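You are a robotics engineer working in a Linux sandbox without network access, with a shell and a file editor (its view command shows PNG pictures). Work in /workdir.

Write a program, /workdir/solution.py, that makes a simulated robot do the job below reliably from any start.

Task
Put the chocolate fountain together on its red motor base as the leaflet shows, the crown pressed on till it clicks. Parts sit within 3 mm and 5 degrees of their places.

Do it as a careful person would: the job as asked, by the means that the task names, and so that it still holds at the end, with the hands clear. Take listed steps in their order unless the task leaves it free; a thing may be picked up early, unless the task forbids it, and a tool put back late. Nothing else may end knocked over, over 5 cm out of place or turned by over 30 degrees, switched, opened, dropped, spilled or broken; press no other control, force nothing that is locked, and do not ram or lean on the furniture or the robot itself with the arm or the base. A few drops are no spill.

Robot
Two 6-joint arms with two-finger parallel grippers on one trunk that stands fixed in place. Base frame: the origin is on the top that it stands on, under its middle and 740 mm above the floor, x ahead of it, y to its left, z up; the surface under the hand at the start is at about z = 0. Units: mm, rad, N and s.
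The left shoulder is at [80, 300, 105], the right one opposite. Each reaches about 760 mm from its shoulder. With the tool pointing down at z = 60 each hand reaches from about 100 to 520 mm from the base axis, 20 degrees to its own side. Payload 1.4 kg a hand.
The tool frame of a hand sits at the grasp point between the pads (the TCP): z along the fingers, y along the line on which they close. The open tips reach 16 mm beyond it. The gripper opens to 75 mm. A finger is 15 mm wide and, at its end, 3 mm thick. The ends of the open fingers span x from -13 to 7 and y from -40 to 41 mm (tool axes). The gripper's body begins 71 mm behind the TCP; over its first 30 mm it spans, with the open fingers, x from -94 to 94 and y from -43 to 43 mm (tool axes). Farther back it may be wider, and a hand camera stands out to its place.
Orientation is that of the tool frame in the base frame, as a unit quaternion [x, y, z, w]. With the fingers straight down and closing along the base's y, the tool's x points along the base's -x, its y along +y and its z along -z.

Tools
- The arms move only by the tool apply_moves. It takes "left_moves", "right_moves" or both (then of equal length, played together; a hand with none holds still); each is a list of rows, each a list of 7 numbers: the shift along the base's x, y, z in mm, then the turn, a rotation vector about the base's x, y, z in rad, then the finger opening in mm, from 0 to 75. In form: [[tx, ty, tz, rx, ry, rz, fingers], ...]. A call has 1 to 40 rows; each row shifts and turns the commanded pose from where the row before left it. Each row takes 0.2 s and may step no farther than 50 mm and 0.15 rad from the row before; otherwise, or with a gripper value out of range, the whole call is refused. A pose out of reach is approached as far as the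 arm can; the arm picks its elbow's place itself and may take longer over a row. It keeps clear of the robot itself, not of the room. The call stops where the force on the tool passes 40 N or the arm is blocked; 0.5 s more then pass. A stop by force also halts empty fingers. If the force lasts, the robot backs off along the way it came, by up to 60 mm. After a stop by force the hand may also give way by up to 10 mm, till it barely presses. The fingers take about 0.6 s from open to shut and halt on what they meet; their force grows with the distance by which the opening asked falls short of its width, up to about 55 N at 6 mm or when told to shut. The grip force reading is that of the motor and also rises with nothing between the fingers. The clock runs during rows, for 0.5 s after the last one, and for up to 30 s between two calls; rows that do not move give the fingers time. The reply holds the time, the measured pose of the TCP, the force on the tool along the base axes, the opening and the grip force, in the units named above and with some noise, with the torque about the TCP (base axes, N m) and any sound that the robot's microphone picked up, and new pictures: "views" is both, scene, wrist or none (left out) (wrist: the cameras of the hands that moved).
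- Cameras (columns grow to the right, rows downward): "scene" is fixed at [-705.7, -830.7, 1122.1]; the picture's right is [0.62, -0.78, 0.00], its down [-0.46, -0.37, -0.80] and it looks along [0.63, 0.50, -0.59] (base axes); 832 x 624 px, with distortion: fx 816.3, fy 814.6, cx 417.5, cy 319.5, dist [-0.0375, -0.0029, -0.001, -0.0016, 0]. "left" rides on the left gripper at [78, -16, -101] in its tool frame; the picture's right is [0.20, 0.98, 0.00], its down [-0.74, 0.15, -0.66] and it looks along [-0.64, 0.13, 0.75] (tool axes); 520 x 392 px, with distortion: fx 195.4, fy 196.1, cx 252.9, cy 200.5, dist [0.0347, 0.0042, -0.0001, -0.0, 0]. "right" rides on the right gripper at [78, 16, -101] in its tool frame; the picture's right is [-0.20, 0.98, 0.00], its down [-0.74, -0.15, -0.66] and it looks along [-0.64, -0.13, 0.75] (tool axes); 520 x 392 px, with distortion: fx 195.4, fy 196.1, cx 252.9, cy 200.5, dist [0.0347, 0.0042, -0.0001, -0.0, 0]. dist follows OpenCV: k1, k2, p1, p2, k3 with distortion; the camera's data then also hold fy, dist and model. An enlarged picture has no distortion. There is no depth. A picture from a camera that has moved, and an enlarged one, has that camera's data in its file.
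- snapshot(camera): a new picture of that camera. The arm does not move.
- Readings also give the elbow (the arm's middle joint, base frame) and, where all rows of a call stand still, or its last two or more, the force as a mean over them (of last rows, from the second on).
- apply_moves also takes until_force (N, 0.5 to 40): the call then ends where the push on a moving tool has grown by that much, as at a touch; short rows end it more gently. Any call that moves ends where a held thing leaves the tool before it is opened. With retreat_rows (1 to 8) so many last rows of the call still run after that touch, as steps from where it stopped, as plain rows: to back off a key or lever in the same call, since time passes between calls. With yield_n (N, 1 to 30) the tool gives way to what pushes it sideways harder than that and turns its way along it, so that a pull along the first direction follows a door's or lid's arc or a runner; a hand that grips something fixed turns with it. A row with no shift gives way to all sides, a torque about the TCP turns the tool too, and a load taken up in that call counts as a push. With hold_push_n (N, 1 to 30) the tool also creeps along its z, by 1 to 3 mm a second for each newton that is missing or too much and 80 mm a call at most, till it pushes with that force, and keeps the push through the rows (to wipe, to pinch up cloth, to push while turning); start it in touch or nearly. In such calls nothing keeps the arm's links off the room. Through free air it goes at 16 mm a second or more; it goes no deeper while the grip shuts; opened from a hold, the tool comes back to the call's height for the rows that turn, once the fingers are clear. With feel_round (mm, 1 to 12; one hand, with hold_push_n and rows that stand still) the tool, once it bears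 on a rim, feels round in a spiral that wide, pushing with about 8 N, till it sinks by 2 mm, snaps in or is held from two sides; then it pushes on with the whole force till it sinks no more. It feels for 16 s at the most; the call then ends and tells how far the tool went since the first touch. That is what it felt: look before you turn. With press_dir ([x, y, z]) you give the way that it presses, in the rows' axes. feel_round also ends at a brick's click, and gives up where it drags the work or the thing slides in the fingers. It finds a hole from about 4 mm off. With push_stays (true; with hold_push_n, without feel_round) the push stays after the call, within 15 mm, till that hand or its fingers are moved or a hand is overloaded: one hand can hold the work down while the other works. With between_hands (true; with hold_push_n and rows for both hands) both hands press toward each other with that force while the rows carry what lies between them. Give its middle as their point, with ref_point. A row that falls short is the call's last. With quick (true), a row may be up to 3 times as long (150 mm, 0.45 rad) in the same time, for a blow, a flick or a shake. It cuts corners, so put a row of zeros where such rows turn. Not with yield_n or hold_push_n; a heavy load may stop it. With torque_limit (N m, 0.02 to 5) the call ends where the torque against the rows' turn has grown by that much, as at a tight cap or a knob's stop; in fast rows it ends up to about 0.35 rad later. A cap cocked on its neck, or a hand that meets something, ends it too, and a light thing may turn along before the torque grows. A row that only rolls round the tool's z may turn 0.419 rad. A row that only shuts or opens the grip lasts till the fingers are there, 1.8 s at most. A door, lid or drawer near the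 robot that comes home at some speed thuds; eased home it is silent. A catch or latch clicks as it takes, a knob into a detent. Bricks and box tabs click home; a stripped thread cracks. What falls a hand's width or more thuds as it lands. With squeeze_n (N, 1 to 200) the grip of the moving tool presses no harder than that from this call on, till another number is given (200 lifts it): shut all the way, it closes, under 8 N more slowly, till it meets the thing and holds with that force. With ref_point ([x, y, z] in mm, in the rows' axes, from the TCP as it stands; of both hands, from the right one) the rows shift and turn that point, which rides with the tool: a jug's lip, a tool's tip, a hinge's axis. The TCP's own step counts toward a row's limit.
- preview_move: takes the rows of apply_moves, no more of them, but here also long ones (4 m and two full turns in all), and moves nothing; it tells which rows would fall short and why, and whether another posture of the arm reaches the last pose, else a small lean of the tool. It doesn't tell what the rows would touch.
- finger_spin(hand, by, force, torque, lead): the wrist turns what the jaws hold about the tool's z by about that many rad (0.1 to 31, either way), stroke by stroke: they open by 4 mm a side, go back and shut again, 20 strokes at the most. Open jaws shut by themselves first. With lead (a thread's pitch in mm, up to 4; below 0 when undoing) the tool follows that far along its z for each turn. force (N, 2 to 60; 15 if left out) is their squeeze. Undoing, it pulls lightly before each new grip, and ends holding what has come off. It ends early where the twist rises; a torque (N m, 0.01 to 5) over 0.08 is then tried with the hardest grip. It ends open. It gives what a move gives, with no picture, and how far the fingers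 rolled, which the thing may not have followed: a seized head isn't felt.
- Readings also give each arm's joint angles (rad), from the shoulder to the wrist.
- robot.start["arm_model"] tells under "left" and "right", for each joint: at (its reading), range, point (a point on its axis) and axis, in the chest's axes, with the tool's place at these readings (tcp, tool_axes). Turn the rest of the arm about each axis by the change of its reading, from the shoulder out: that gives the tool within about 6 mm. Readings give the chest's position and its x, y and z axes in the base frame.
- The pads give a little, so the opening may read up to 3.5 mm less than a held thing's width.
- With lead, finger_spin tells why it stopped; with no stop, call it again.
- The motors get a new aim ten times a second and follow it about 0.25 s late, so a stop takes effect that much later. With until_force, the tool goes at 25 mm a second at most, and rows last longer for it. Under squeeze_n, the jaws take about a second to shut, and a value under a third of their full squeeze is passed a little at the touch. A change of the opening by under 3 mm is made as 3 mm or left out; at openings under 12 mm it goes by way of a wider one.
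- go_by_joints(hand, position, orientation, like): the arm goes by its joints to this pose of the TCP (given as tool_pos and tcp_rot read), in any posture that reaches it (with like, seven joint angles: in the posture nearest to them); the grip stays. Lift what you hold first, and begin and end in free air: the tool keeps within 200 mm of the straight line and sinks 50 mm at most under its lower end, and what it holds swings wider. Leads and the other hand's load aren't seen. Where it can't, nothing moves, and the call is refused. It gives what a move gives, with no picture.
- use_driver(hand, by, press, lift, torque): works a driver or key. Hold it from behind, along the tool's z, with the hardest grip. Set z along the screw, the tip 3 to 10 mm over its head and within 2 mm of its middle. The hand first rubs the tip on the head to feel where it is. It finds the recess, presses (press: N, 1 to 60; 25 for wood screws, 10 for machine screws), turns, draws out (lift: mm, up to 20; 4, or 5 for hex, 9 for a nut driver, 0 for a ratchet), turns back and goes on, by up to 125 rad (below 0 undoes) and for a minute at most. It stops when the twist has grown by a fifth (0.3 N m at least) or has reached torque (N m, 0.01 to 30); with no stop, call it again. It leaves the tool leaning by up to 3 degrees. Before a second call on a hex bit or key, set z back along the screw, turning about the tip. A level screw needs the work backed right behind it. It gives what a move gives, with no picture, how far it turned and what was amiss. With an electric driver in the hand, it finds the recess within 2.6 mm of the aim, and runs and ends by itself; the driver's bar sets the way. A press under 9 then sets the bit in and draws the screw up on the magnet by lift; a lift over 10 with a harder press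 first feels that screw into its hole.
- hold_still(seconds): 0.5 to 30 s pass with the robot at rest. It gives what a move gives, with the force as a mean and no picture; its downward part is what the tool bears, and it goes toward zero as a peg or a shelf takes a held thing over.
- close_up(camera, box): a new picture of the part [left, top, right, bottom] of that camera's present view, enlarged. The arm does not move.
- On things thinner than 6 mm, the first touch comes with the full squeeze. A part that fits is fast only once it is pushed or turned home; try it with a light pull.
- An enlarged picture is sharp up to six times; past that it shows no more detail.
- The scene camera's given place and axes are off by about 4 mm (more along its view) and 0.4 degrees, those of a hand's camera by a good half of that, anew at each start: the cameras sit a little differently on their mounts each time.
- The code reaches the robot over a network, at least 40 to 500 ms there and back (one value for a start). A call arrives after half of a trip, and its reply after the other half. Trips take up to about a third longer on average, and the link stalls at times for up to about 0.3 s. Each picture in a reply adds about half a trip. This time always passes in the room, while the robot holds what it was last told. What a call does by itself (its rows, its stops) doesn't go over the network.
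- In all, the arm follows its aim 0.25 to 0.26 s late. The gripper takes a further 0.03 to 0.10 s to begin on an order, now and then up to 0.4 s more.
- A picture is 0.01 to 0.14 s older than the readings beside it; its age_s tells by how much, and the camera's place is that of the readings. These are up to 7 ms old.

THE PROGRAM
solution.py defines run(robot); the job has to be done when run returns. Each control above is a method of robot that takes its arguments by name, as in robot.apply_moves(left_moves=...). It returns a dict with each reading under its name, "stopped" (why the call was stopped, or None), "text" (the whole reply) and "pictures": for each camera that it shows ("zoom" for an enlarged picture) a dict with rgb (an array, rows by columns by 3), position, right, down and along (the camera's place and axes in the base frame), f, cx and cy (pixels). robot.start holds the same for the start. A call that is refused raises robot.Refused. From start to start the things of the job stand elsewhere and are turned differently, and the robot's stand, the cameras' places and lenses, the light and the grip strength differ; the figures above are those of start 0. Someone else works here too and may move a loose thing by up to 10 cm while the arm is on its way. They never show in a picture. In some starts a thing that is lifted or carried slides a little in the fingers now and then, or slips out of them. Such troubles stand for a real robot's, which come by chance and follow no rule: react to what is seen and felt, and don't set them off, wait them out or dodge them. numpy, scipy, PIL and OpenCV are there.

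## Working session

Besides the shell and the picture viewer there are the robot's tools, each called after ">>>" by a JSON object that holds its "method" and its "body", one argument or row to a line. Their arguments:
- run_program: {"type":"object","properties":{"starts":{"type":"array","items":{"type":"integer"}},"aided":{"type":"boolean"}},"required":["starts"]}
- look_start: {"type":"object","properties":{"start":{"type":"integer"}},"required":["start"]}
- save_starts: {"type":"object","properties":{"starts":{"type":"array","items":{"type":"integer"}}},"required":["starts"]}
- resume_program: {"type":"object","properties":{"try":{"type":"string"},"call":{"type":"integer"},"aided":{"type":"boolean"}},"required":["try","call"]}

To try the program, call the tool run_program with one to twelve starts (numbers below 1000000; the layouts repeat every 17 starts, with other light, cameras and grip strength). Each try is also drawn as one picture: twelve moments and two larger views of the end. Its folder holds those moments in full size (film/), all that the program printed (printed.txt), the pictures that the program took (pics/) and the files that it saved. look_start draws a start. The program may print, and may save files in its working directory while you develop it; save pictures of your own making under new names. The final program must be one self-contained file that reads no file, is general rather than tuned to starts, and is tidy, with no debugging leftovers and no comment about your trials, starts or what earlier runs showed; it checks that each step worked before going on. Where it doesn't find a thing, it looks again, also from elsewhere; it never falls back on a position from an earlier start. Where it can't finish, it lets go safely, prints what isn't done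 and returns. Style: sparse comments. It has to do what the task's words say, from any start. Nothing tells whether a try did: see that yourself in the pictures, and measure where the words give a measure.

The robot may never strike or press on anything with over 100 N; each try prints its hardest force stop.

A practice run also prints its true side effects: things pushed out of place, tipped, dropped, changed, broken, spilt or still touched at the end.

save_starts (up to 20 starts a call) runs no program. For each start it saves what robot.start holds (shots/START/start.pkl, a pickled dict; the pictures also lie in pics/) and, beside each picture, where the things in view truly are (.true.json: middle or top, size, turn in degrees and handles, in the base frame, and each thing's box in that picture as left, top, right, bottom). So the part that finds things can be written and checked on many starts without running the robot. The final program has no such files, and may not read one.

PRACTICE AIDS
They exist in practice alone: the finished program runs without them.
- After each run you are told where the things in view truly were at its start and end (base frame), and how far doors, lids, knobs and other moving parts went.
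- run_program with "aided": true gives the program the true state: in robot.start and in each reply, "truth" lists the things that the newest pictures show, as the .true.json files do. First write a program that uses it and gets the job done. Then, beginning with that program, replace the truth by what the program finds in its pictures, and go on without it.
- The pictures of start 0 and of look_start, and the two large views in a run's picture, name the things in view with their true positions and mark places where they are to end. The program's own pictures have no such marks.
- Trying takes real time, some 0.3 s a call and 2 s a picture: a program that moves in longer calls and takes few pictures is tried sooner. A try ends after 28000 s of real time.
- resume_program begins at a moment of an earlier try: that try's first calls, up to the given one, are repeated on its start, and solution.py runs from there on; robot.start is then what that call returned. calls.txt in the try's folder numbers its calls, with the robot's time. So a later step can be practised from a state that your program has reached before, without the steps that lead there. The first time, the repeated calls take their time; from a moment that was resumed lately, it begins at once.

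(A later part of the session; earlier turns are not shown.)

```bash
cd /workdir; cat src/d_vision.py src/e_belief.py
```

```text
class View:
    """A picture with its camera and the things that may block its sight."""
    BINS = 8

    def __init__(self, picture, blockers=()):
        self.rgb = np.asarray(picture["rgb"], np.uint8)
        self.eye = np.array(picture["position"], float)
        self.axes = np.array([picture[k] for k in ("right", "down", "along")], float)
        self.f = np.array([picture["f"], picture.get("fy", picture["f"])], float)
        self.centre = np.array([picture["cx"], picture["cy"]], float)
        self.dist = np.array(picture.get("dist", np.zeros(5)), float)
        self.size = np.array(self.rgb.shape[1::-1])
        self.image = (255 * (np.arange(256) / 255) ** 0.7).astype(np.float32)[self.rgb]
        self.blockers = list(blockers)

    def project(self, P):
        c = (P - self.eye) @ self.axes.T
        xy = np.clip(c[..., :2] / np.maximum(c[..., 2:], 1e-6), -2, 2)
        x, y = xy[..., 0], xy[..., 1]
        k1, k2, p1, p2, k3 = self.dist
        r2 = x * x + y * y
        g = 1 + r2 * (k1 + r2 * (k2 + r2 * k3))
        uv = np.stack([x * g + 2 * p1 * x * y + p2 * (r2 + 2 * x * x), y * g + p1 * (r2 + 2 * y * y) + 2 * p2 * x * y], -1)
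        return np.where(c[..., 2:] > 1, uv * self.f + self.centre, -1e4)

    def inside(self, uv, border=3):
        return ((uv > border) & (uv < self.size - 1 - border)).all(-1)

    def sees(self, P, others=()):
        seen = self.inside(self.project(P))
        for b in [*self.blockers, *others]:
            if seen.any():
                seen[seen] = ~b.blocks(P[seen], self.eye)
        return seen

    def scale(self, point):
        """Pixels per millimetre at a point."""
        return self.f[0] / max((point - self.eye) @ self.axes[2], 20)

    def sample(self, image, uv):
        flat = uv.reshape(-1, uv.shape[-2], 2).astype(np.float32)
        out = cv2.remap(image, flat[..., 0], flat[..., 1], cv2.INTER_LINEAR, borderMode=cv2.BORDER_REPLICATE)
        return out.reshape(uv.shape[:-1] + image.shape[2:])

    def lookup(self, mask, P):
        """Which points fall on a mask's pixels."""
        uv = self.project(P)
        inside = self.inside(uv)
        u, v = np.moveaxis(np.rint(uv).astype(int) * inside[..., None], -1, 0)
        return inside & (mask[v, u] > 0)

    @functools.lru_cache(2)
    def ridges(self):
        """The strength and direction of the edges, thinned to one pixel."""
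        smooth = cv2.GaussianBlur(self.image, (0, 0), 0.8)
        gx, gy = (cv2.Sobel(smooth, -1, *d) / 8 for d in ((1, 0), (0, 1)))
        xx, xy, yy = (gx * gx).mean(2), (gx * gy).mean(2), (gy * gy).mean(2)
        angle, power = np.arctan2(2 * xy, xx - yy) / 2, np.hypot(2 * xy, xx - yy)
        grid = np.indices(angle.shape, np.float32)[::-1].transpose(1, 2, 0)
        step = np.stack([np.cos(angle), np.sin(angle)], -1)
        ridge = power >= np.maximum(self.sample(power, grid + step), self.sample(power, grid - step))
        return ridge * power / (power + 16), angle

    @functools.lru_cache(12)
    def edge_map(self, tolerance):
        """For each direction, how near a pixel lies to an edge of that direction, less what is usual around it."""
        (strength, angle), layers = self.ridges(), []
        for k in range(self.BINS):
            thin = strength * np.square(np.square(np.square(np.cos(angle - k * np.pi / self.BINS))))
            near = cv2.GaussianBlur(cv2.dilate(thin, np.ones((tolerance + 1,) * 2)), (0, 0), 0.4 * tolerance)
            layers.append(np.rint(100 * near - 70 * cv2.blur(near, (6 * tolerance + 1,) * 2)).astype(np.int8))
        return np.array(layers)

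    def edge_score(self, uv, normals, tolerance):
        k = np.round(np.arctan2(normals[:, 1], normals[:, 0]) * self.BINS / np.pi).astype(int) % self.BINS
        u, v = (np.clip(np.rint(uv[..., i]).astype(int), 0, self.size[i] - 1) for i in (0, 1))
        return self.edge_map(tolerance)[k, v, u] * self.inside(uv, 1) / 100


class Outline:
    """The visible edges of some bodies in a view, and how they shift as the bodies move about a pivot."""

    def __init__(self, view, bodies, others, pivot, pitch):
        parts = [b.contour(view.eye, pitch / view.scale(b.middle)) for b in bodies]
        P, T, N = (np.vstack(a) for a in zip(*parts))
        seen = view.sees(P + 0.25 * N, [*bodies, *others])
        self.points, T = P[seen], T[seen]
        self.uv = view.project(self.points)
        slope = np.stack([(view.project(self.points + 0.01 * e) - self.uv) * 100 for e in np.eye(3)], -1)
        self.tangent = unit(apply(slope, T))
        self.normal = self.tangent[:, ::-1] * [1, -1]
        self.motion = np.concatenate([slope, np.cross((self.points - pivot)[:, None], slope)], -1)
        self.across = np.einsum("ni,nij->nj", self.normal, self.motion)

    def edges(self, view, reach):
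        """Offsets and strengths of the edges in the picture along each normal."""
        d = np.arange(-reach - 2, reach + 2.1, 0.5)
        uv = self.uv[:, None] + d[:, None] * self.normal[:, None]
        line = sum(view.sample(view.image, uv + t * self.tangent[:, None]) for t in (-1.5, 0, 1.5)) / 3
        line = cv2.GaussianBlur(line, (7, 1), 1.2)
        g = norm(line[:, 2:] - line[:, :-2], axis=2) / np.sqrt(3)
        a, b, c = g[:, :-2], g[:, 1:-1], g[:, 2:]
        offset = d[2:-2] + 0.25 * np.clip((a - c) / np.minimum(a - 2 * b + c, -1e-6), -2, 2)
        shoulder = cv2.dilate(g, np.ones((1, 9)))[:, 1:-1]
        return offset, ((b >= a) & (b > c) & (b > 0.45 * shoulder)) * b * b / (b * b + 9)


class Match:
    """Bodies fitted to a view: their twist from the guess, its information, and the share of edges found."""

    def __init__(self, guess, pivot, twist, info=None, score=0.0, count=0):
        self.guess, self.pivot, self.twist, self.info, self.score, self.count = guess, pivot, twist, info, score, count
        self.bodies = [self.carry(b) for b in guess]

    def carry(self, body):
        return body.moved(rot(self.twist[3:]), self.twist[:3], self.pivot)


def polish(view, bodies, others, pivot, prior, twist):
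    """Pulls the outline onto the nearest edges."""
    for width in (2.5, 1.5, 1.0):
        line = Outline(view, Match(bodies, pivot, twist).bodies, others, pivot + twist[:3], 3.0)
        if len(line.uv) < 12:
            return Match(bodies, pivot, twist, np.zeros((6, 6)))
        offset, strength = line.edges(view, 2 * width + 1)
        rows, step = np.arange(len(offset)), np.zeros(6)
        for _ in range(5):
            weights = strength * np.exp(-0.5 * ((offset - (line.across @ step)[:, None]) / (0.7 * width)) ** 2)
            pick = weights.argmax(1)
            weight = weights[rows, pick]
            info = line.across.T @ (weight[:, None] * line.across) * 0.5
            step = np.linalg.solve(info + prior, line.across.T @ (weight * offset[rows, pick]) * 0.5 - prior @ twist)
        twist = np.r_[twist[:3] + step[:3], rotvec(rot(step[3:]) @ rot(twist[3:]))]
    return Match(bodies, pivot, twist, info, weight.mean(), len(weight))


def fit(view, bodies, spread, others=(), pivot=None):
    """Fits bodies as one rigid thing; spread holds the doubt in their shift and their turn about the pivot."""
    pivot = bodies[0].middle if pivot is None else pivot
    cov = np.diag(np.square(spread)) if np.ndim(spread) == 1 else spread
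    prior = np.linalg.inv(cov)
    pitch = max(3.0, max(b.shape.radius * view.scale(b.middle) for b in bodies) / 9)
    line = Outline(view, bodies, others, pivot, pitch)
    if len(line.uv) < 12:
        return Match(bodies, pivot, np.zeros(6), np.zeros((6, 6)))
    extent = np.sqrt(np.einsum("ni,ij,nj->n", line.across, cov, line.across).mean())
    seeds = [np.zeros(6)]
    if extent > 1.5:
        twists = RNG.multivariate_normal(np.zeros(6), cov, 3000)
        stiffness = line.across.T @ line.across / len(line.uv)
        for tolerance in [t for t in (16, 8, 4) if t < extent / 1.5] + [2, 2]:
            moves = ((some @ line.motion.reshape(-1, 6).T).reshape(len(some), -1, 2) for some in batches(twists, 300))
            score = np.concatenate([view.edge_score(line.uv + move, line.normal, tolerance).mean(1) for move in moves])
            score -= 0.003 * ((twists @ prior) * twists).sum(1)
            best = twists[np.argsort(-score)[:60]]
            jitter = np.linalg.inv(stiffness / (0.45 * tolerance) ** 2 + 4 * prior)
            twists = np.vstack([best, np.repeat(best, 20, 0) + RNG.multivariate_normal(np.zeros(6), jitter, 1200)])
        seeds = [best[0]]
        for t in best:
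            if len(seeds) < 3 and all((t - s) @ stiffness @ (t - s) > 4 for s in seeds):
                seeds.append(t)
        seeds.append(np.zeros(6))
    matches = [polish(view, bodies, others, pivot, prior, s) for s in seeds]
    most = max(m.count for m in matches) or 1
    best = max(matches, key=lambda m: m.score * min(1, 1.3 * m.count / most) - 0.002 * m.twist @ prior @ m.twist)
    return polish(view, bodies, others, pivot, prior, best.twist)


FINGER = np.array([(6, 0, 17), (-9, 0, 17), (6, 4, 17), (-9, 4, 17), (8, -1, -58), (8, 26, -58), (-70, -1, -58),
                   (-70, 26, -58), (8, 24, -42), (-60, 0, -35)], float)
PALM = np.array([(x, y, z) for x in (-94, 10) for y in (-46, 46) for z in (-57, -190)], float)


def hand_hulls(p, R, opening):
    fingers = [(FINGER + [0, opening / 2, 0]) * [1, s, 1] for s in (1, -1)]
    return [Hull(corners @ R.T + p) for corners in fingers + [PALM]]


class Belief:
    """One Gaussian estimate of the arms' and cameras' errors and of the parts' poses."""

    def __init__(self):
        self.x, self.P, self.slots = np.zeros(0), np.zeros((0, 0)), {}

    def add(self, key, sigmas):
        self.slots[key] = slice(len(self.x), len(self.x) + len(sigmas))
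        self.x, self.P = np.r_[self.x, np.zeros(len(sigmas))], block_diag(self.P, np.diag(np.square(sigmas)))

    def __getitem__(self, key):
        return self.x[self.slots[key]]

    def columns(self, key, block):
        J = np.zeros((len(block), len(self.x)))
        J[:, self.slots[key]] = block
        return J

    def loosen(self, key, sigmas):
        self.P[self.slots[key], self.slots[key]] += np.diag(np.square(sigmas))

    def forget(self, key, keep, sigmas):
        """Keeps only a share of what is known of an entry; the rest is zero give or take sigmas."""
        scale = np.ones(len(self.x))
        scale[self.slots[key]] = keep
        self.x, self.P = scale * self.x, scale[:, None] * self.P * scale
        self.loosen(key, sigmas * np.sqrt(1 - np.square(keep)))

    def learn(self, row, miss, sigma):
        """Takes in that a measure, which goes with row x, is truly greater by miss."""
        gain = self.P @ row / (row @ self.P @ row + sigma ** 2)
        self.x, self.P = self.x + gain * miss, self.P - np.outer(gain, row @ self.P)

    def absorb(self, H, S, match):
        """Takes in a fit that was made with the prior S on the twist H x."""
        gain = self.P @ H.T @ np.linalg.inv(S)
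        self.x = self.x + gain @ match.twist
        self.P = self.P - gain @ (S - np.linalg.inv(match.info + np.linalg.inv(S))) @ gain.T
        self.P = (self.P + self.P.T) / 2


class Rider:
    """Something with an uncertain pose that stands on the table or rides on a hand or a part."""

    def __init__(self, belief, name, sigmas, pivot, on=None):
        self.belief, self.name, self.pivot, self.on = belief, name, pivot, on
        belief.add(name, sigmas)

    def carrier(self):
        return self.on.pose() if self.on else (np.zeros(3), np.eye(3))

    def correction(self):
        error = self.belief[self.name]
        E = rot(error[3:])
        return E, self.pivot + error[:3] - E @ self.pivot

    def jacobian(self):
        p, R = self.carrier()
        pivot = p + R @ (self.pivot + self.belief[self.name][:3])
        J = self.belief.columns(self.name, shifted(-pivot) @ block_diag(R, R))
        return J + self.on.jacobian() if self.on else J


class Part(Rider):
    """A part of the fountain; its freedom says how it can move where it is."""
    STANDING = np.array([1, 1, 0, 0, 0, 0])
    LYING = np.array([1, 1, 0, 0, 0, 0.012])
    TIPPED = np.array([1, 1, 0.1, 0.005, 0.005, 0.012])
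    SEATED = np.array([0.35, 0.35, 0.4, 0.002, 0.002, 0])
    ASKEW = np.array([1, 1, 1, 0.02, 0.02, 0.02])
    HELD = np.array([1, 0.5, 1, 0.01, 0.025, 0.01])

    def __init__(self, belief, name):
        super().__init__(belief, name, np.zeros(6), np.zeros(3))
        self.freedom, self.lifted = np.zeros(6), False
        self.drop()

    def drop(self):
        self.guess, self.on, self.lost = None, None, True

    def put(self, body, freedom, doubt, on=None):
        """Starts a new estimate; the body is given in the axes of what it rides on."""
        self.belief.forget(self.name, 0, doubt * freedom + ([0.2] * 3 + [0.001] * 3))
        self.guess, self.freedom, self.on, self.lost = body, freedom, on, False
        self.pivot = np.zeros(3) if freedom is self.HELD else body.foot

    def lay(self, body, doubt):
        freedom = self.STANDING if not body.lying else self.TIPPED if self.name == "tower" else self.LYING
        self.put(resting(self.name, body.middle, body.axis), freedom, doubt)

    def loosen(self, doubt):
        self.belief.loosen(self.name, doubt * self.freedom)

    def rock(self):
        """A seated part may have shifted within its play."""
        if self.freedom is self.SEATED:
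            self.belief.forget(self.name, np.array([0.85, 0.85, 1, 0, 0, 0]), self.SEATED)

    @property
    def local(self):
        return self.guess.moved(*self.correction())

    @property
    def body(self):
        p, R = self.carrier()
        return self.local.moved(R, p)

    def pose(self):
        body = self.body
        return body.foot, rot(swing(UP, body.axis))


class Camera(Rider):
    def __init__(self, belief, name, picture, hand=None):
        self.lens = View(picture)
        p, R = hand.chain.forward(hand.q) if hand else (np.zeros(3), np.eye(3))
        self.axes = rot(rotvec(self.lens.axes.T)).T @ R
        sigmas = [1.6] * 3 + [0.004] * 3 if hand else [4] * 3 + [0.006] * 3
        super().__init__(belief, name, sigmas, (self.lens.eye - p) @ R, hand)

    def aim(self, view=None):
        """Gives a view the camera's present pose."""
        view = view or self.lens
        (p, R), (E, t) = self.carrier(), self.correction()
        view.eye, view.axes = R @ (E @ self.pivot + t) + p, self.axes @ (R @ E).T
        return view

    def read(self, picture):
        """The view in a picture; its camera data are also the finest reading of the arm."""
        view = View(picture)
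        if self.on:
            R = rot(rotvec(view.axes.T @ self.axes))
            self.on.note(view.eye - R @ self.pivot, R)
        return self.aim(view)
```

```bash
cd /workdir; cat src/f_arm.py src/g_plan.py
```

```text
HAND_BALLS = np.array([(x, y, -72, 17) for x in (-80, -44, -8) for y in (-30, 0, 30)]
                      + [(-44, 0, z, 33) for z in (-105, -135, -166)] + [(x, 0, -118, 12) for x in (0, 22, 44)], float)
FINGER_BALLS = np.array([(-2, 2, 10, 6), (-6, 4, -4, 10), (-6, 8, -24, 13), (-28, 7, -20, 11), (-7, 12, -46, 14),
                         (-34, 12, -42, 14), (-60, 12, -45, 14), (-82, 12, -55, 12)], float)
# Link, share of its length, offset from its line, radius.
LINK_BALLS = [(0, 0, 0, 48), (0, 0.33, 0, 42), (0, 0.66, 0, 42), (1, 0, 0, 48), (1, 0.07, 55, 42), (1, 0.28, 44, 38),
              (1, 0.5, 31, 36), (1, 0.75, 15, 38), (2, 0, 0, 42), (2, 0.5, 0, 40), (2, 1, 0, 36)]


class Arm:
    """One arm: what its readings mean in truth, and how to steer its sticky joints."""
    SLOP = np.array([2.5, 1.5, 1.5, 2, 2, 3]) / 1000
    FRICTION = np.array([6, 10, 11, 11, 8, 7]) / 1000
    STIFFNESS = np.array([80, 80, 80, 10, 10, 10]) * 1000

    def __init__(self, robot, side, belief):
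        self.robot, self.side, self.belief = robot, side, belief
        self.chain = Chain(robot.start["arm_model"][side])
        self.lag = np.outer([-1, 1], self.FRICTION)
        self.load = self.grip = self.camera = self.q = None
        self.heard, self.pinch, self.wary = "", 0, False
        belief.add((side, "offset"), [0.015, 0.02, 0.025, 0.055, 0.04, 0.06])
        belief.add((side, "sag"), [0, 0.03, 0.04, 0.06, 0.04, 0])
        belief.add((side, "slop"), self.SLOP)
        belief.add((side, "mount"), [11, 5, 5, 0.005, 0.012, 0.001])
        self.read(robot.start)
        self.command, self.width = self.q, 75

    def read(self, reply):
        self.note(np.array(reply[self.side + "_tool_pos"]), Rotation.from_quat(reply[self.side + "_tcp_rot"]).as_matrix())
        self.opening, self.force = reply[self.side + "_opening"], np.array(reply[self.side + "_wrist_force"])
        self.heard += str(reply.get("heard") or "")

    def note(self, p, R):
        q = self.chain.inverse(p, R)[0]
        if self.q is not None:
            self.travelled(np.abs(q - self.q))
        self.q = q

    def travelled(self, way):
        """The gears' play is new after a move, and the model of the arm is a little less sure."""
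        self.belief.forget((self.side, "slop"), np.exp(-np.maximum(way - 0.0015, 0) / 0.01), self.SLOP)
        self.belief.loosen((self.side, "offset"), 0.0012 * np.sqrt(way))

    def error(self, q):
        offset, sag, slop = (self.belief[self.side, key] for key in ("offset", "sag", "slop"))
        return offset + slop + sag * self.chain.screws(q)[1]

    def mount(self):
        error = self.belief[self.side, "mount"]
        E = rot(error[3:])
        return E, self.chain.foot + error[:3] - E @ self.chain.foot

    def links(self, q):
        (E, t), (*points, R) = self.mount(), self.chain.links(q + self.error(q))
        return [p @ E.T + t for p in points] + [E @ R]

    def pose(self, q=None):
        return self.links(self.q if q is None else q)[-2:]

    def jacobian(self):
        screws, lever = self.chain.screws(self.q + self.error(self.q))
        blocks = dict(offset=screws.T, slop=screws.T, sag=screws.T * lever, mount=shifted(-self.chain.foot))
        return sum(self.belief.columns((self.side, key), block) for key, block in blocks.items())

    def solve(self, p, R):
        """The readings at which the tool truly has a pose, and their room to the limits."""
        E, t = self.mount()
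        q, room = self.chain.inverse((p - t) @ E, E.T @ R)
        q = q - self.error(q - self.error(q))
        return q, np.minimum(room + 0.04, np.minimum(q - self.chain.low, self.chain.high - q).min(-1))

    def balls(self, q, opening, load=None):
        """Centres and radii of balls that cover the arm's links, then its hand and the load (in tool axes)."""
        *joints, p, R = self.links(q)
        local = [HAND_BALLS, [(*(self.camera.pivot + [6, 0, -8]), 17)]]
        local += [(FINGER_BALLS + [0, opening / 2, 0, 0]) * [1, s, 1, 1] for s in (1, -1)]
        if load is not None:
            local.append(np.insert(load.cloud(25), 3, 3, axis=1))
        local = np.vstack(local)
        normal = unit(np.cross(joints[2] - joints[1], polar(q[..., 0] + np.pi / 2)))
        links = np.stack([joints[i] + t * (joints[i + 1] - joints[i]) + off * normal for i, t, off, _ in LINK_BALLS], -2)
        hand = p[..., None, :] + local[:, :3] @ np.swapaxes(R, -1, -2)
        return np.concatenate([links, hand], -2), np.r_[[b[3] for b in LINK_BALLS], local[:, 3]]

    def blockers(self, q=None):
        q = self.q if q is None else q
        centres, radii = self.balls(q, self.opening)
        n = len(LINK_BALLS) + len(HAND_BALLS)
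        used = np.r_[:len(LINK_BALLS), n - 3:n + 1]
        links = Balls(np.vstack([centres[used], self.chain.foot + 40 * UP]), np.r_[radii[used], 50])
        return hand_hulls(*self.pose(q), self.opening) + [links]

    def rows(self, commands):
        P, R = self.chain.forward(np.vstack([self.command, commands]))
        return np.c_[np.diff(P, axis=0), rotvec(R[1:] @ R[:-1].transpose(0, 2, 1)), np.full(len(commands), self.width)]

    def play(self, commands, **options):
        """Sends joint commands as rows."""
        rows = self.rows(commands)
        splits = np.maximum(norm(rows[:, :3], axis=1) / 42, norm(rows[:, 3:6], axis=1) / 0.13).astype(int) + 1
        commands = np.vstack([np.linspace(a, b, n + 1)[1:] for a, b, n in zip([self.command, *commands], commands, splits)])
        for batch in batches(commands, 40):
            reply = self.robot.apply_moves(**{self.side + "_moves": self.rows(batch).tolist()}, **options)
            self.read(reply)
            halt = reply["stopped"] or "out of reach" in reply["text"]
            self.command = self.q if halt else batch[-1]
            if self.load and abs(self.opening - self.pinch) > 3.5:
                self.pinch = self.opening
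                raise Trouble("the %s slipped in the fingers" % self.load.name)
            if halt:
                self.wary = True
                raise Trouble("the %s arm was held up (%s)" % (self.side, reply["stopped"] or "out of reach"))

    def follow(self, path, free=True):
        """Goes along a path of readings, leading each joint by its friction; in free air it learns that lead."""
        steps = np.diff(np.vstack([self.q, path]), axis=0)
        way = np.abs(steps).sum(0)
        up = 0.5 + 0.5 * np.sign(steps) * (way > 0.0012)
        self.play(path + self.lag[0] * (1 - up) + self.lag[1] * up, **(dict(until_force=30) if self.wary and free else {}))
        if free:
            miss = np.clip(path[-1] - self.q, -0.05, 0.05)
            gain = np.where(np.abs(miss) > 0.008, 0.6, 0.25)
            self.lag += gain * miss * np.array([1 - 0.3 * up[-1], 0.7 + 0.3 * up[-1]])

    def sweep(self, *postures, pace=1.0):
        """Readings row by row along straight lines in joint space, eased at both ends."""
        path = []
        for a, b in zip((self.q,) + postures, postures):
            line = np.linspace(a, b, 12)
            P, R = self.chain.forward(line)
            turn = norm(rotvec(R[1:] @ R[:-1].transpose(0, 2, 1)), axis=1).max()
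            n = int(11 * max(norm(np.diff(P, axis=0), axis=1).max() / 24, turn / 0.07) / pace) + 1
            path.append(a + np.outer(0.5 - 0.5 * np.cos(np.pi * np.arange(1, n + 1) / n), b - a))
        return np.vstack(path)

    def glide(self, p, R, stride=8.0, free=True):
        """Takes the tool along a straight line to a pose."""
        p0, R0 = self.pose()
        turn = rotvec(R @ R0.T)
        t = np.linspace(0, 1, int(max(norm(p - p0) / stride, norm(turn) / 0.04)) + 2)[1:, None]
        path, room = self.solve(p0 + t * (p - p0), rot(t * turn) @ R0)
        if room.min() < -0.02 or np.abs(np.diff(np.vstack([self.q, path]), axis=0)).max() > 0.3:
            raise Trouble("the hand cannot go that way")
        self.follow(path, free)

    def fingers(self, width, **options):
        self.width = width
        self.play(np.array([self.command] * 2), **options)

    def push(self, rest, point, force):
        """Leans the joints from a resting command so that a point of the hand presses straight down."""
        levers = (self.chain.screws(self.q + self.error(self.q))[0] @ shifted(point).T)[:, 2]
        self.play(np.linspace(self.command, rest - force * levers / self.STIFFNESS, 4)[1:])
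MAST = Balls(np.r_[[[0, 0, 20], [0, 0, 70]], np.linspace([-5, 0, 115], [-175, 0, 580], 16), [[-165, 0, 640], [-135, 0, 710]]],
             np.r_[52, 45, [26] * 16, 40, 75])
PADS = {"basin": (0, 0, 15.5), "auger": (-3, 0, 9)}
TIP = (3.5, 0, 15.5)
PIN = 31.7
HEADINGS = np.arange(36) * np.pi / 18


def pose_for(load, foot, axis, R):
    """The tool pose nearest the axes R that gives a load this foot and axis."""
    R = rot(swing(R @ load.axis, axis)) @ R
    return foot - R @ load.foot, R


class Grip:
    """How a part is meant to sit in the fingers: pinched at a height where it has a width, its axis tilted to them."""

    def __init__(self, name, height, width, tilt):
        self.height, self.width, self.open = height, width, min(width + 25, 75)
        axis = np.array([-np.sin(tilt), 0, -np.cos(tilt)])
        self.load = Body(name, PADS.get(name, TIP) - height * axis, axis)

    def poses(self, body):
        x, _, z = -self.load.axis
        if body.lying:
            R = about(body.axis, rad([0, -12, 12, -24, 24])) @ hand_rotation(bearing(x * body.axis), 0)
        else:
            R = hand_rotation(HEADINGS, np.arctan2(x * body.axis[2], z * body.axis[2]))
        return pose_for(self.load, body.foot, body.axis, R)


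def grips(name, height, width, *tilts):
    return [Grip(name, height, width, tilt) for tilt in rad(tilts)]


class Step:
    """How a part is put on. Heights are those of its foot above its support's foot. At each gate's height the
    part's mouth has to pass an edge, with no more sideways error than the gate allows."""

    def __init__(self, support, hover, gates, seat, holds, mouth=0.0, stop=-1.5, guided=False, depths=(7,), rests=None):
        self.support, self.hover, self.gates, self.seat, self.grips = support, hover, gates, seat, holds
        self.mouth, self.stop, self.guided, self.depths = mouth, seat + stop, guided, depths
        self.rests = [seat] + (rests or [height for height, _ in gates])


STEPS = {
    "basin": Step("base", 112, [(101, 4), (88, 1.5)], 67, grips("basin", 7, 25.6, 30, 20, 38)),
    "tower": Step("basin", 46, [(33, 4), (19.1, 0.7)], 2.3, grips("tower", 72, 44, 42, 50, 58)),
    "large": Step("tower", 164, [(135.5, 4), (105.2, 2.6), (75.2, 1.2)], 43.5, grips("large", 23, 50, 48, 44, 54),
                  mouth=18.5, guided=True),
    "medium": Step("tower", 164, [(135.5, 2.6), (105.2, 1.2)], 75.7, grips("medium", 23, 45, 42, 48, 35, 54),
                   mouth=18.5, guided=True),
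    "small": Step("tower", 164, [(135.5, 0.6)], 105.7, grips("small", 23, 40, 42, 48, 35, 54), mouth=18.5),
    "auger": Step("tower", 166, [(154, 1.8)], 19, grips("auger", 148, 12, 80, 90, 73, 100), stop=3, depths=(7, 13),
                  rests=[PIN]),
    "crown": Step("tower", 188, [(169.4, 2), (154, 0.6)], 144.4, grips("crown", 5, 40, 42, 48, 35)),
}
LYING_GRIPS = {"auger": grips("auger", 70, 22, 90, -90, 105, -70),
               "tower": grips("tower", 138, 34, 70, 58) + grips("tower", 78, 44, 90, -90, 110, -70),
               "crown": grips("crown", 10, 40, 90, -90, 115, -115, 62, -62)}


def relay_grips(body):
    """Grips for moving a part on the table; those for an upturned crown can lay it on its side."""
    if body.lying:
        return LYING_GRIPS[body.name]
    if body.axis[2] < 0:
        return grips("crown", 12, 40, 228, 232, 133)
    usual = STEPS[body.name].grips[0]
    return grips(body.name, usual.height, usual.width, *((40, 55, 28) if body.name == "tower" else (35, 20, 48, 6)))


class Space:
    """What an arm has to keep clear of."""

    def __init__(self, arm, points, balls):
        self.arm, self.tree = arm, KDTree(np.vstack(points))
        self.centres, self.radii = np.vstack([c for c, _ in balls]), np.concatenate([r for _, r in balls])

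    def gap(self, q, opening, load=None):
        """The least distance from the arm at these readings to anything else, up to 40 mm."""
        C, r = self.arm.balls(q, opening, load)
        gap = np.minimum(self.tree.query(C, distance_upper_bound=95)[0] - r, 40)
        n = len(LINK_BALLS)
        rigid = n + len(HAND_BALLS) + 1
        gap[..., :3] = 40
        gap[..., :rigid] = np.minimum(gap[..., :rigid], C[..., :rigid, 2] - r[:rigid] + 6)
        gap[..., rigid:] = np.minimum(gap[..., rigid:], C[..., rigid:, 2] - r[rigid:] + 18)
        squares = (C * C).sum(-1)[..., None] - 2 * C @ self.centres.T + (self.centres ** 2).sum(1)
        gap = np.minimum(gap, (np.sqrt(np.maximum(squares, 0)) - self.radii).min(-1) - r - 8)
        own = np.concatenate([C[..., :4, :], np.broadcast_to(self.arm.chain.foot + 40 * UP, C[..., :1, :].shape)], -2)
        apart = norm(C[..., n:, None, :] - own[..., None, :, :], axis=-1).min(-1) - r[n:] - 52
        return np.minimum(gap.min(-1), apart.min(-1))

    def merit(self, p, R, opening, load=None):
        """How good each row of poses is to pass through; below zero it won't do."""
        q, room = self.arm.solve(p, np.broadcast_to(R, p.shape + (3,)))
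        room = room.min(-1)
        merit = np.full(len(q), -9.0)
        ok = room > 0.05
        if ok.any():
            gap = np.concatenate([self.gap(some, opening, load).min(-1) for some in batches(q[ok], 100)])
            ease = 1 - 0.25 * np.abs(q[ok, :, 4]).max(-1) - 0.06 * np.abs(q[ok, :, 5]).max(-1)
            merit[ok] = np.minimum((gap - 3) / 25, 1) * np.minimum(room[ok] / 0.22, 1) * ease
        return merit

    def route(self, goal, opening, load=None):
        """Postures on a free way to the goal, or None."""
        arm, start = self.arm, self.arm.q
        tilts = [np.arccos(np.clip(-arm.pose(q)[1][2, 2], -1, 1)) for q in (start, goal)]
        yaw, out, z = combinations(np.linspace(start[0], goal[0], 3), [170, 270, 370], [170, 260, 340, 420])
        tilt = np.maximum(np.mean(tilts), (z - 110) / 300)
        vias, room = arm.solve(arm.chain.foot + out[:, None] * polar(yaw) + np.outer(z, UP), hand_rotation(yaw, tilt))
        lifted = [arm.solve(p + np.outer([50, 100, 160], UP), np.array([R] * 3)) for p, R in map(arm.pose, (start, goal))]
        vias, room = (np.concatenate(a) for a in zip((vias, room), *lifted))
        vias = vias[room > 0.05]
        nodes = np.vstack([start, goal, vias[self.gap(vias, opening, load) > 12]])
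        for clearance in (24, 14, 6):
            way = self.search(nodes, clearance, opening, load)
            if way:
                return nodes[way[1:]]
        return None

    def search(self, nodes, clearance, opening, load):
        """The shortest chain of free straight moves from the first posture to the second."""
        ends = self.gap(nodes, opening, load) - 3
        cost = norm((nodes[:, None] - nodes) * [1.5, 1.5, 1.2, 0.8, 0.6, 0.3], axis=-1) + 0.15
        checked = set()
        for _ in range(200):
            total, previous = dijkstra(cost, indices=0, return_predecessors=True)
            if not np.isfinite(total[1]):
                break
            way = [1]
            while way[0]:
                way.insert(0, previous[way[0]])
            for i, j in set(zip(way, way[1:])) - checked:
                checked.add((i, j))
                t = np.linspace(0, 1, int(cost[i, j] * 22) + 3)
                rise = 3 * clearance * cost[i, j]
                need = np.minimum(clearance, np.minimum(ends[i] + rise * t, ends[j] + rise * (1 - t)))
                if (self.gap(nodes[i] + np.outer(t, nodes[j] - nodes[i]), opening, load) < need).any():
                    cost[i, j] = 0
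                    break
            else:
                return way
        return None
```

```bash
cd /workdir; cat src/h_bench.py src/i_find.py
```

```text
class Bench:
    """The robot, the parts and what else stands on the table, as far as the cameras tell."""

    def __init__(self, robot):
        self.robot, self.belief = robot, Belief()
        pictures = robot.start["pictures"]
        self.arms = [Arm(robot, side, self.belief) for side in ("left", "right")]
        for arm in self.arms:
            arm.camera = Camera(self.belief, arm.side, pictures[arm.side], arm)
        self.scene = Camera(self.belief, "scene", pictures["scene"])
        self.parts = {name: Part(self.belief, name) for name in SHAPES}
        self.stack = [self.parts["base"]]
        self.clutter = np.zeros((0, 3))

    def other(self, arm):
        return self.arms[arm is self.arms[0]]

    def known(self, but=()):
        return [part for part in self.parts.values() if part.guess and part not in but]

    def settle(self, camera, view=None):
        """Brings a view up to date with the estimate."""
        view = camera.aim(view)
        view.blockers = [MAST] + [b for arm in self.arms for b in arm.blockers()]
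        return view

    def picture(self, camera, points=None, border=0.0):
        """A new view, enlarged on the points if any are given."""
        if points is None:
            return self.settle(camera, camera.read(self.robot.snapshot(camera=camera.name)["pictures"][camera.name]))
        lens = camera.aim()
        uv = lens.project(points)
        uv = uv[lens.inside(uv, 0)]
        if not len(uv):
            return self.picture(camera)
        low, high = uv.min(0), uv.max(0)
        share = ((high - low + 2 * border * lens.scale(points.mean(0)) + 8) / lens.size).max()
        half = np.clip(max(share, lens.scale(points.mean(0)) / 5.5), 1 / 6, 1) * lens.size / 2
        centre = np.clip((low + high) / 2, half, lens.size - half)
        box = [int(round(v)) for v in (*(centre - half), *(centre + half))]
        return self.settle(camera, camera.read(self.robot.close_up(camera=camera.name, box=box)["pictures"]["zoom"]))

    def doubt(self, camera, part, play=0.1):
        """How a part's pose before a camera depends on the estimate, and its covariance."""
        middle = part.body.middle
        H = shifted(middle) @ (part.jacobian() - camera.jacobian())
        depth = (middle - camera.aim().eye) * (0.012 if part.name == "auger" else 0.003)
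        noise = block_diag(play ** 2 * np.eye(3) + np.outer(depth, depth), 0.004 ** 2 * np.eye(3))
        return H, H @ self.belief.P @ H.T + noise

    def spread(self, camera, part):
        """How far from the estimate a part may show, across the line of sight."""
        H = np.cross(unit(part.body.middle - camera.aim().eye), self.doubt(camera, part)[0][:3].T)
        return np.sqrt(np.diag(H.T @ self.belief.P @ H).max())

    def measure(self, camera, view, part, doubts=(0, 2.5, 7), along=()):
        """Fits a part, and others along with it, allowing for ever larger moves; returns None where it is hidden."""
        self.settle(camera, view)
        group = [part, *(p for p in along if p is not part)]
        others, before = [p.body for p in self.known(group)], self.belief.P
        good = 0.43 if part.name in ("auger", "tower") else 0.5
        best = None
        for doubt in doubts:
            self.belief.P = before.copy()
            part.loosen(doubt)
            H, S = self.doubt(camera, part, 0.5 if group[1:] else 0.1)
            match = fit(view, [p.body for p in group], S, others)
            if match.count < 30:
                break
            strain = match.twist @ np.linalg.solve(S, match.twist)
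            score = match.score - 0.018 * min(doubt, 7)
            if best is None or score - 0.004 * strain > best[0]:
                best = score - 0.004 * strain, score, match, H, S, self.belief.P
            if match.score > good + 0.1 and strain < 16:
                break
        self.belief.P = before
        if best is None:
            return None
        _, score, match, H, S, P = best
        if score < good:
            return False
        self.belief.P = P
        self.belief.absorb(H, S, match)
        return True

    def look(self, camera, *parts, doubts=(0, 2.5, 7), focus=None):
        """Takes a picture of some parts and measures each; the fountain is first found as a whole."""
        stacked = [part for part in parts if part in self.stack]
        unsure = stacked and self.stack[1:] and self.spread(camera, stacked[0]) > 1.2
        points = np.vstack([part.body.cloud(25) for part in (*parts, *(self.stack if unsure else ()))])
        if focus is not None and not unsure:
            points = points[norm(points - focus, axis=1) < 60]
        if not self.settle(camera).sees(points).any():
            return [None] * len(parts)
        view = self.picture(camera, points, 3 + 3 * max(self.spread(camera, part) for part in parts))
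        whole = unsure and self.measure(camera, view, self.stack[0], along=self.stack)
        found = [self.measure(camera, view, part, (0,) if part in self.stack[1:] else doubts) for part in parts]
        return [True if whole and part in stacked else result for part, result in zip(parts, found)]

    def likeliest(self, part, cameras, choices, spread=(2, 2, 2, 0.04, 0.04, 0.04), favour=0.0):
        """The index of the pose of a part that the cameras bear out best, or None, and the views taken."""
        points = np.vstack([body.cloud(25) for body in choices])
        views = [(camera, self.picture(camera, points, 12)) for camera in cameras if self.settle(camera).sees(points).any()]
        others, scores = [p.body for p in self.known([part])], np.zeros(len(choices))
        for camera, view in views:
            for i, body in enumerate(choices):
                match = fit(view, [body], spread, others)
                paint = likeness(view, match.bodies[0], np.zeros((1, 3)), others)[0][0] if part.name == "crown" else 1
                scores[i] += max(match.score * min(paint / 0.3, 1) - 0.4, -0.05) * (match.count >= 30)
        self.note(part.name, scores)
        scores[0] += favour
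        return scores.argmax() if scores.max() > 0.12 else None, views

    def space(self, arm, but=(), hollow=None, postures=None):
        """The obstacles for an arm, less some parts and a column round a point."""
        other = self.other(arm)
        points = [part.body.cloud(9) for part in self.known(but) if part.on not in self.arms]
        if hollow is not None:
            points = [P[norm(level(P - hollow), axis=1) > 45] for P in points]
        balls = [other.balls(q, other.width, other.load and other.load.local) for q in postures or [other.q]]
        return Space(arm, [self.clutter, *points], [(MAST.centres, MAST.radii), *balls])
PAINT = dict(base="red", crown="red", tower="pale", auger="dark", basin="steel", large="steel", medium="steel", small="steel")
CELL = 5
TABLE = np.stack(np.meshgrid(np.arange(-60, 760, CELL), np.arange(-850, 900, CELL), 0.0, indexing="ij"), -1)[:, :, 0]


@functools.lru_cache(12)
def paint_maps(view):
    """Which pixels show the table's wood, and which have each of the parts' colours."""
    hsv = cv2.cvtColor(cv2.GaussianBlur(view.rgb.astype(np.float32) / 255, (0, 0), 0.8), cv2.COLOR_RGB2HSV)
    hue, sat, value = np.moveaxis(hsv, 2, 0)
    uv = view.project(np.array(combinations(np.linspace(80, 450, 30), np.linspace(-450, 500, 60), [0])).T)
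    h, s, v = view.sample(hsv, uv[None])[0].T
    bare = view.inside(uv) & (h > 25) & (h < 55) & (s > 0.2) & (s < 0.8) & (v > 0.25)
    h, s = (np.median(np.r_[x[bare], [usual] * 20]) for x, usual in ((h, 36), (s, 0.5)))
    glare = np.clip((value - 0.85) / 0.15, 0, 1)
    wood = (hue > h - 11) & (hue < h + 10 + 10 * glare) & (sat > 0.55 * s) & (sat < s + 0.33) & (value > 0.2)
    return dict(wood=wood, red=((hue < 17) | (hue > 340)) & (sat > 0.45) & (value > 0.12),
                pale=(sat < 0.8 * s) & (value > 0.3), steel=sat < 0.75 * s, dark=value < 0.42,
                paper=(sat < 0.45 * s) & (value > 0.45),
                sheen=~wood & (value > 0.97) & (hue > 40) & (hue < 63) & (sat > 0.08))


def likeness(view, body, shifts, others=()):
    """For a body at each shift: how much of it has its colour, and how much of the table round it is bare."""
    maps, cloud = paint_maps(view), body.cloud(body.shape.radius / 2)
    inner = 0.9 * (cloud[np.linspace(0, len(cloud) - 1, 30).astype(int)] - body.middle) + body.middle
    ways = polar(np.arange(33) * np.pi / 16)
    rim = level(cloud[(cloud @ ways.T).argmax(0)]) + 12 * ways
    run = np.r_[0, np.cumsum(norm(np.diff(rim, axis=0), axis=1))]
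    ring = np.array([np.interp(np.arange(18) * run[-1] / 18, run, x) for x in rim.T]).T
    shares = []
    for layers, paint in (([inner], PAINT[body.name]), ([ring, ring + cloud[:, 2].max() * UP], "wood")):
        seen = np.array([view.sees(shifts[0] + P, others) if len(shifts) == 1 else [True] for P in layers])
        hits = view.lookup(maps[paint], shifts[:, None, None] + np.array(layers)) & seen
        shares.append(hits.any(1).mean(1) / max(seen.any(0).mean(), 0.5))
    return shares


def auger_likeness(view, body):
    """Near 1 where a dark rod is thick at its foot, ribbed further on and thin at its top."""
    side = body.frame(view.eye)[1]

    def dark(low, high, *offsets):
        height, offset = combinations(np.linspace(low, high, 15), offsets)
        return view.lookup(paint_maps(view)["dark"], body.foot + np.outer(height, body.axis) + np.outer(offset, side)).mean()

    shares = [dark(5, 155, 0), dark(3, 14, -7, 7), 1 - dark(138, 157, -10, 10), 1 - dark(-25, -10, 0), 1 - dark(170, 185, 0)]
    return 1.15 * np.prod(np.minimum(0.3 + np.array(shares), 1))


def table_scores(view, body, places):
    """How well a body, shifted to each place, matches the colours and edges of a view."""
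    scores = np.concatenate([np.prod(likeness(view, body, some), 0) for some in batches(places, 2000)])
    scores = np.minimum(scores / 0.4, 1)
    scores[scores < 0.4] = 0
    cells = np.where(scores[:, None] > 0, np.rint(places / 45) * 45, np.nan)
    for cell in np.unique(cells[scores > 0], axis=0):
        here = (cells == cell).all(1)
        line = Outline(view, [body.moved(shift=cell)], (), cell, 4.0)
        uv = line.uv + np.einsum("nij,mj->mni", line.motion[..., :3], places[here] - cell)
        scores[here] *= view.edge_score(uv, line.normal, 4).sum(1) / (len(line.uv) + 20)
    return scores


def judge(view, body, others):
    """Fits a body on the table; returns how well it then matches, and the body."""
    tip = 0.05 if body.name == "tower" else 0.01
    spread = [12, 12, 1.5, tip, tip, 0.06] if body.lying else [7, 7, 3, 0.01, 0.01, 0.01]
    match = fit(view, [body], spread, others)
    body = match.bodies[0]
    paint, bare = likeness(view, body, np.zeros((1, 3)), others)
    merit = match.score * min(match.count / 40, 1) * min(paint[0] / 0.5, 1) * min(bare[0] / 0.5, 1)
    if body.name == "auger":
        merit *= auger_likeness(view, body)
    return merit, resting(body.name, body.middle, body.axis)


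def sightings(view, name, others, lying):
    """Places on the table where a view seems to show a part, as (merit, body), the best first."""
    shape = SHAPES[name]
    places = TABLE.reshape(-1, 3)
    middles = places + (SIDES[name] if lying else shape.height / 2) * UP
    near = cv2.dilate(paint_maps(view)[PAINT[name]].astype(np.uint8), np.ones((9, 9)))
    places = places[view.sees(middles) & view.lookup(near, middles)]
    for body in others:
        if not body.lying:
            places = places[norm(level(places - body.foot), axis=1) > body.shape.radius + 0.7 * shape.radius]
    if not len(places):
        return []
    axes = polar(np.arange(24) * np.pi / 24) if lying else [UP]
    scores = np.array([table_scores(view, resting(name, 0 * UP, axis), places) for axis in axes])
    score, turn, found = scores.max(0), scores.argmax(0), []
    while len(found) < 4 + 6 * lying and score.max() > 0.05:
        i = score.argmax()
        score[norm(places - places[i], axis=1) < 40] = 0
        for axis in (axes[turn[i]], -axes[turn[i]]) if lying else axes:
            found.append(judge(view, resting(name, places[i], axis), others))
    return sorted(found, key=lambda f: -f[0])


def disc(radius):
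    return cv2.getStructuringElement(cv2.MORPH_ELLIPSE, (2 * int(radius / CELL) + 1,) * 2)


def skyline(heights):
    """Points on the tops and sides of a height map of the table."""
    heights, places = cv2.dilate(heights, np.ones((2, 2)))[::2, ::2], TABLE[::2, ::2]
    floor = cv2.erode(heights, np.ones((3, 3)))
    return np.vstack([(places + (heights - drop)[..., None] * UP)[(heights - drop >= floor) & (heights > drop)]
                      for drop in range(0, 300, 15)])
```

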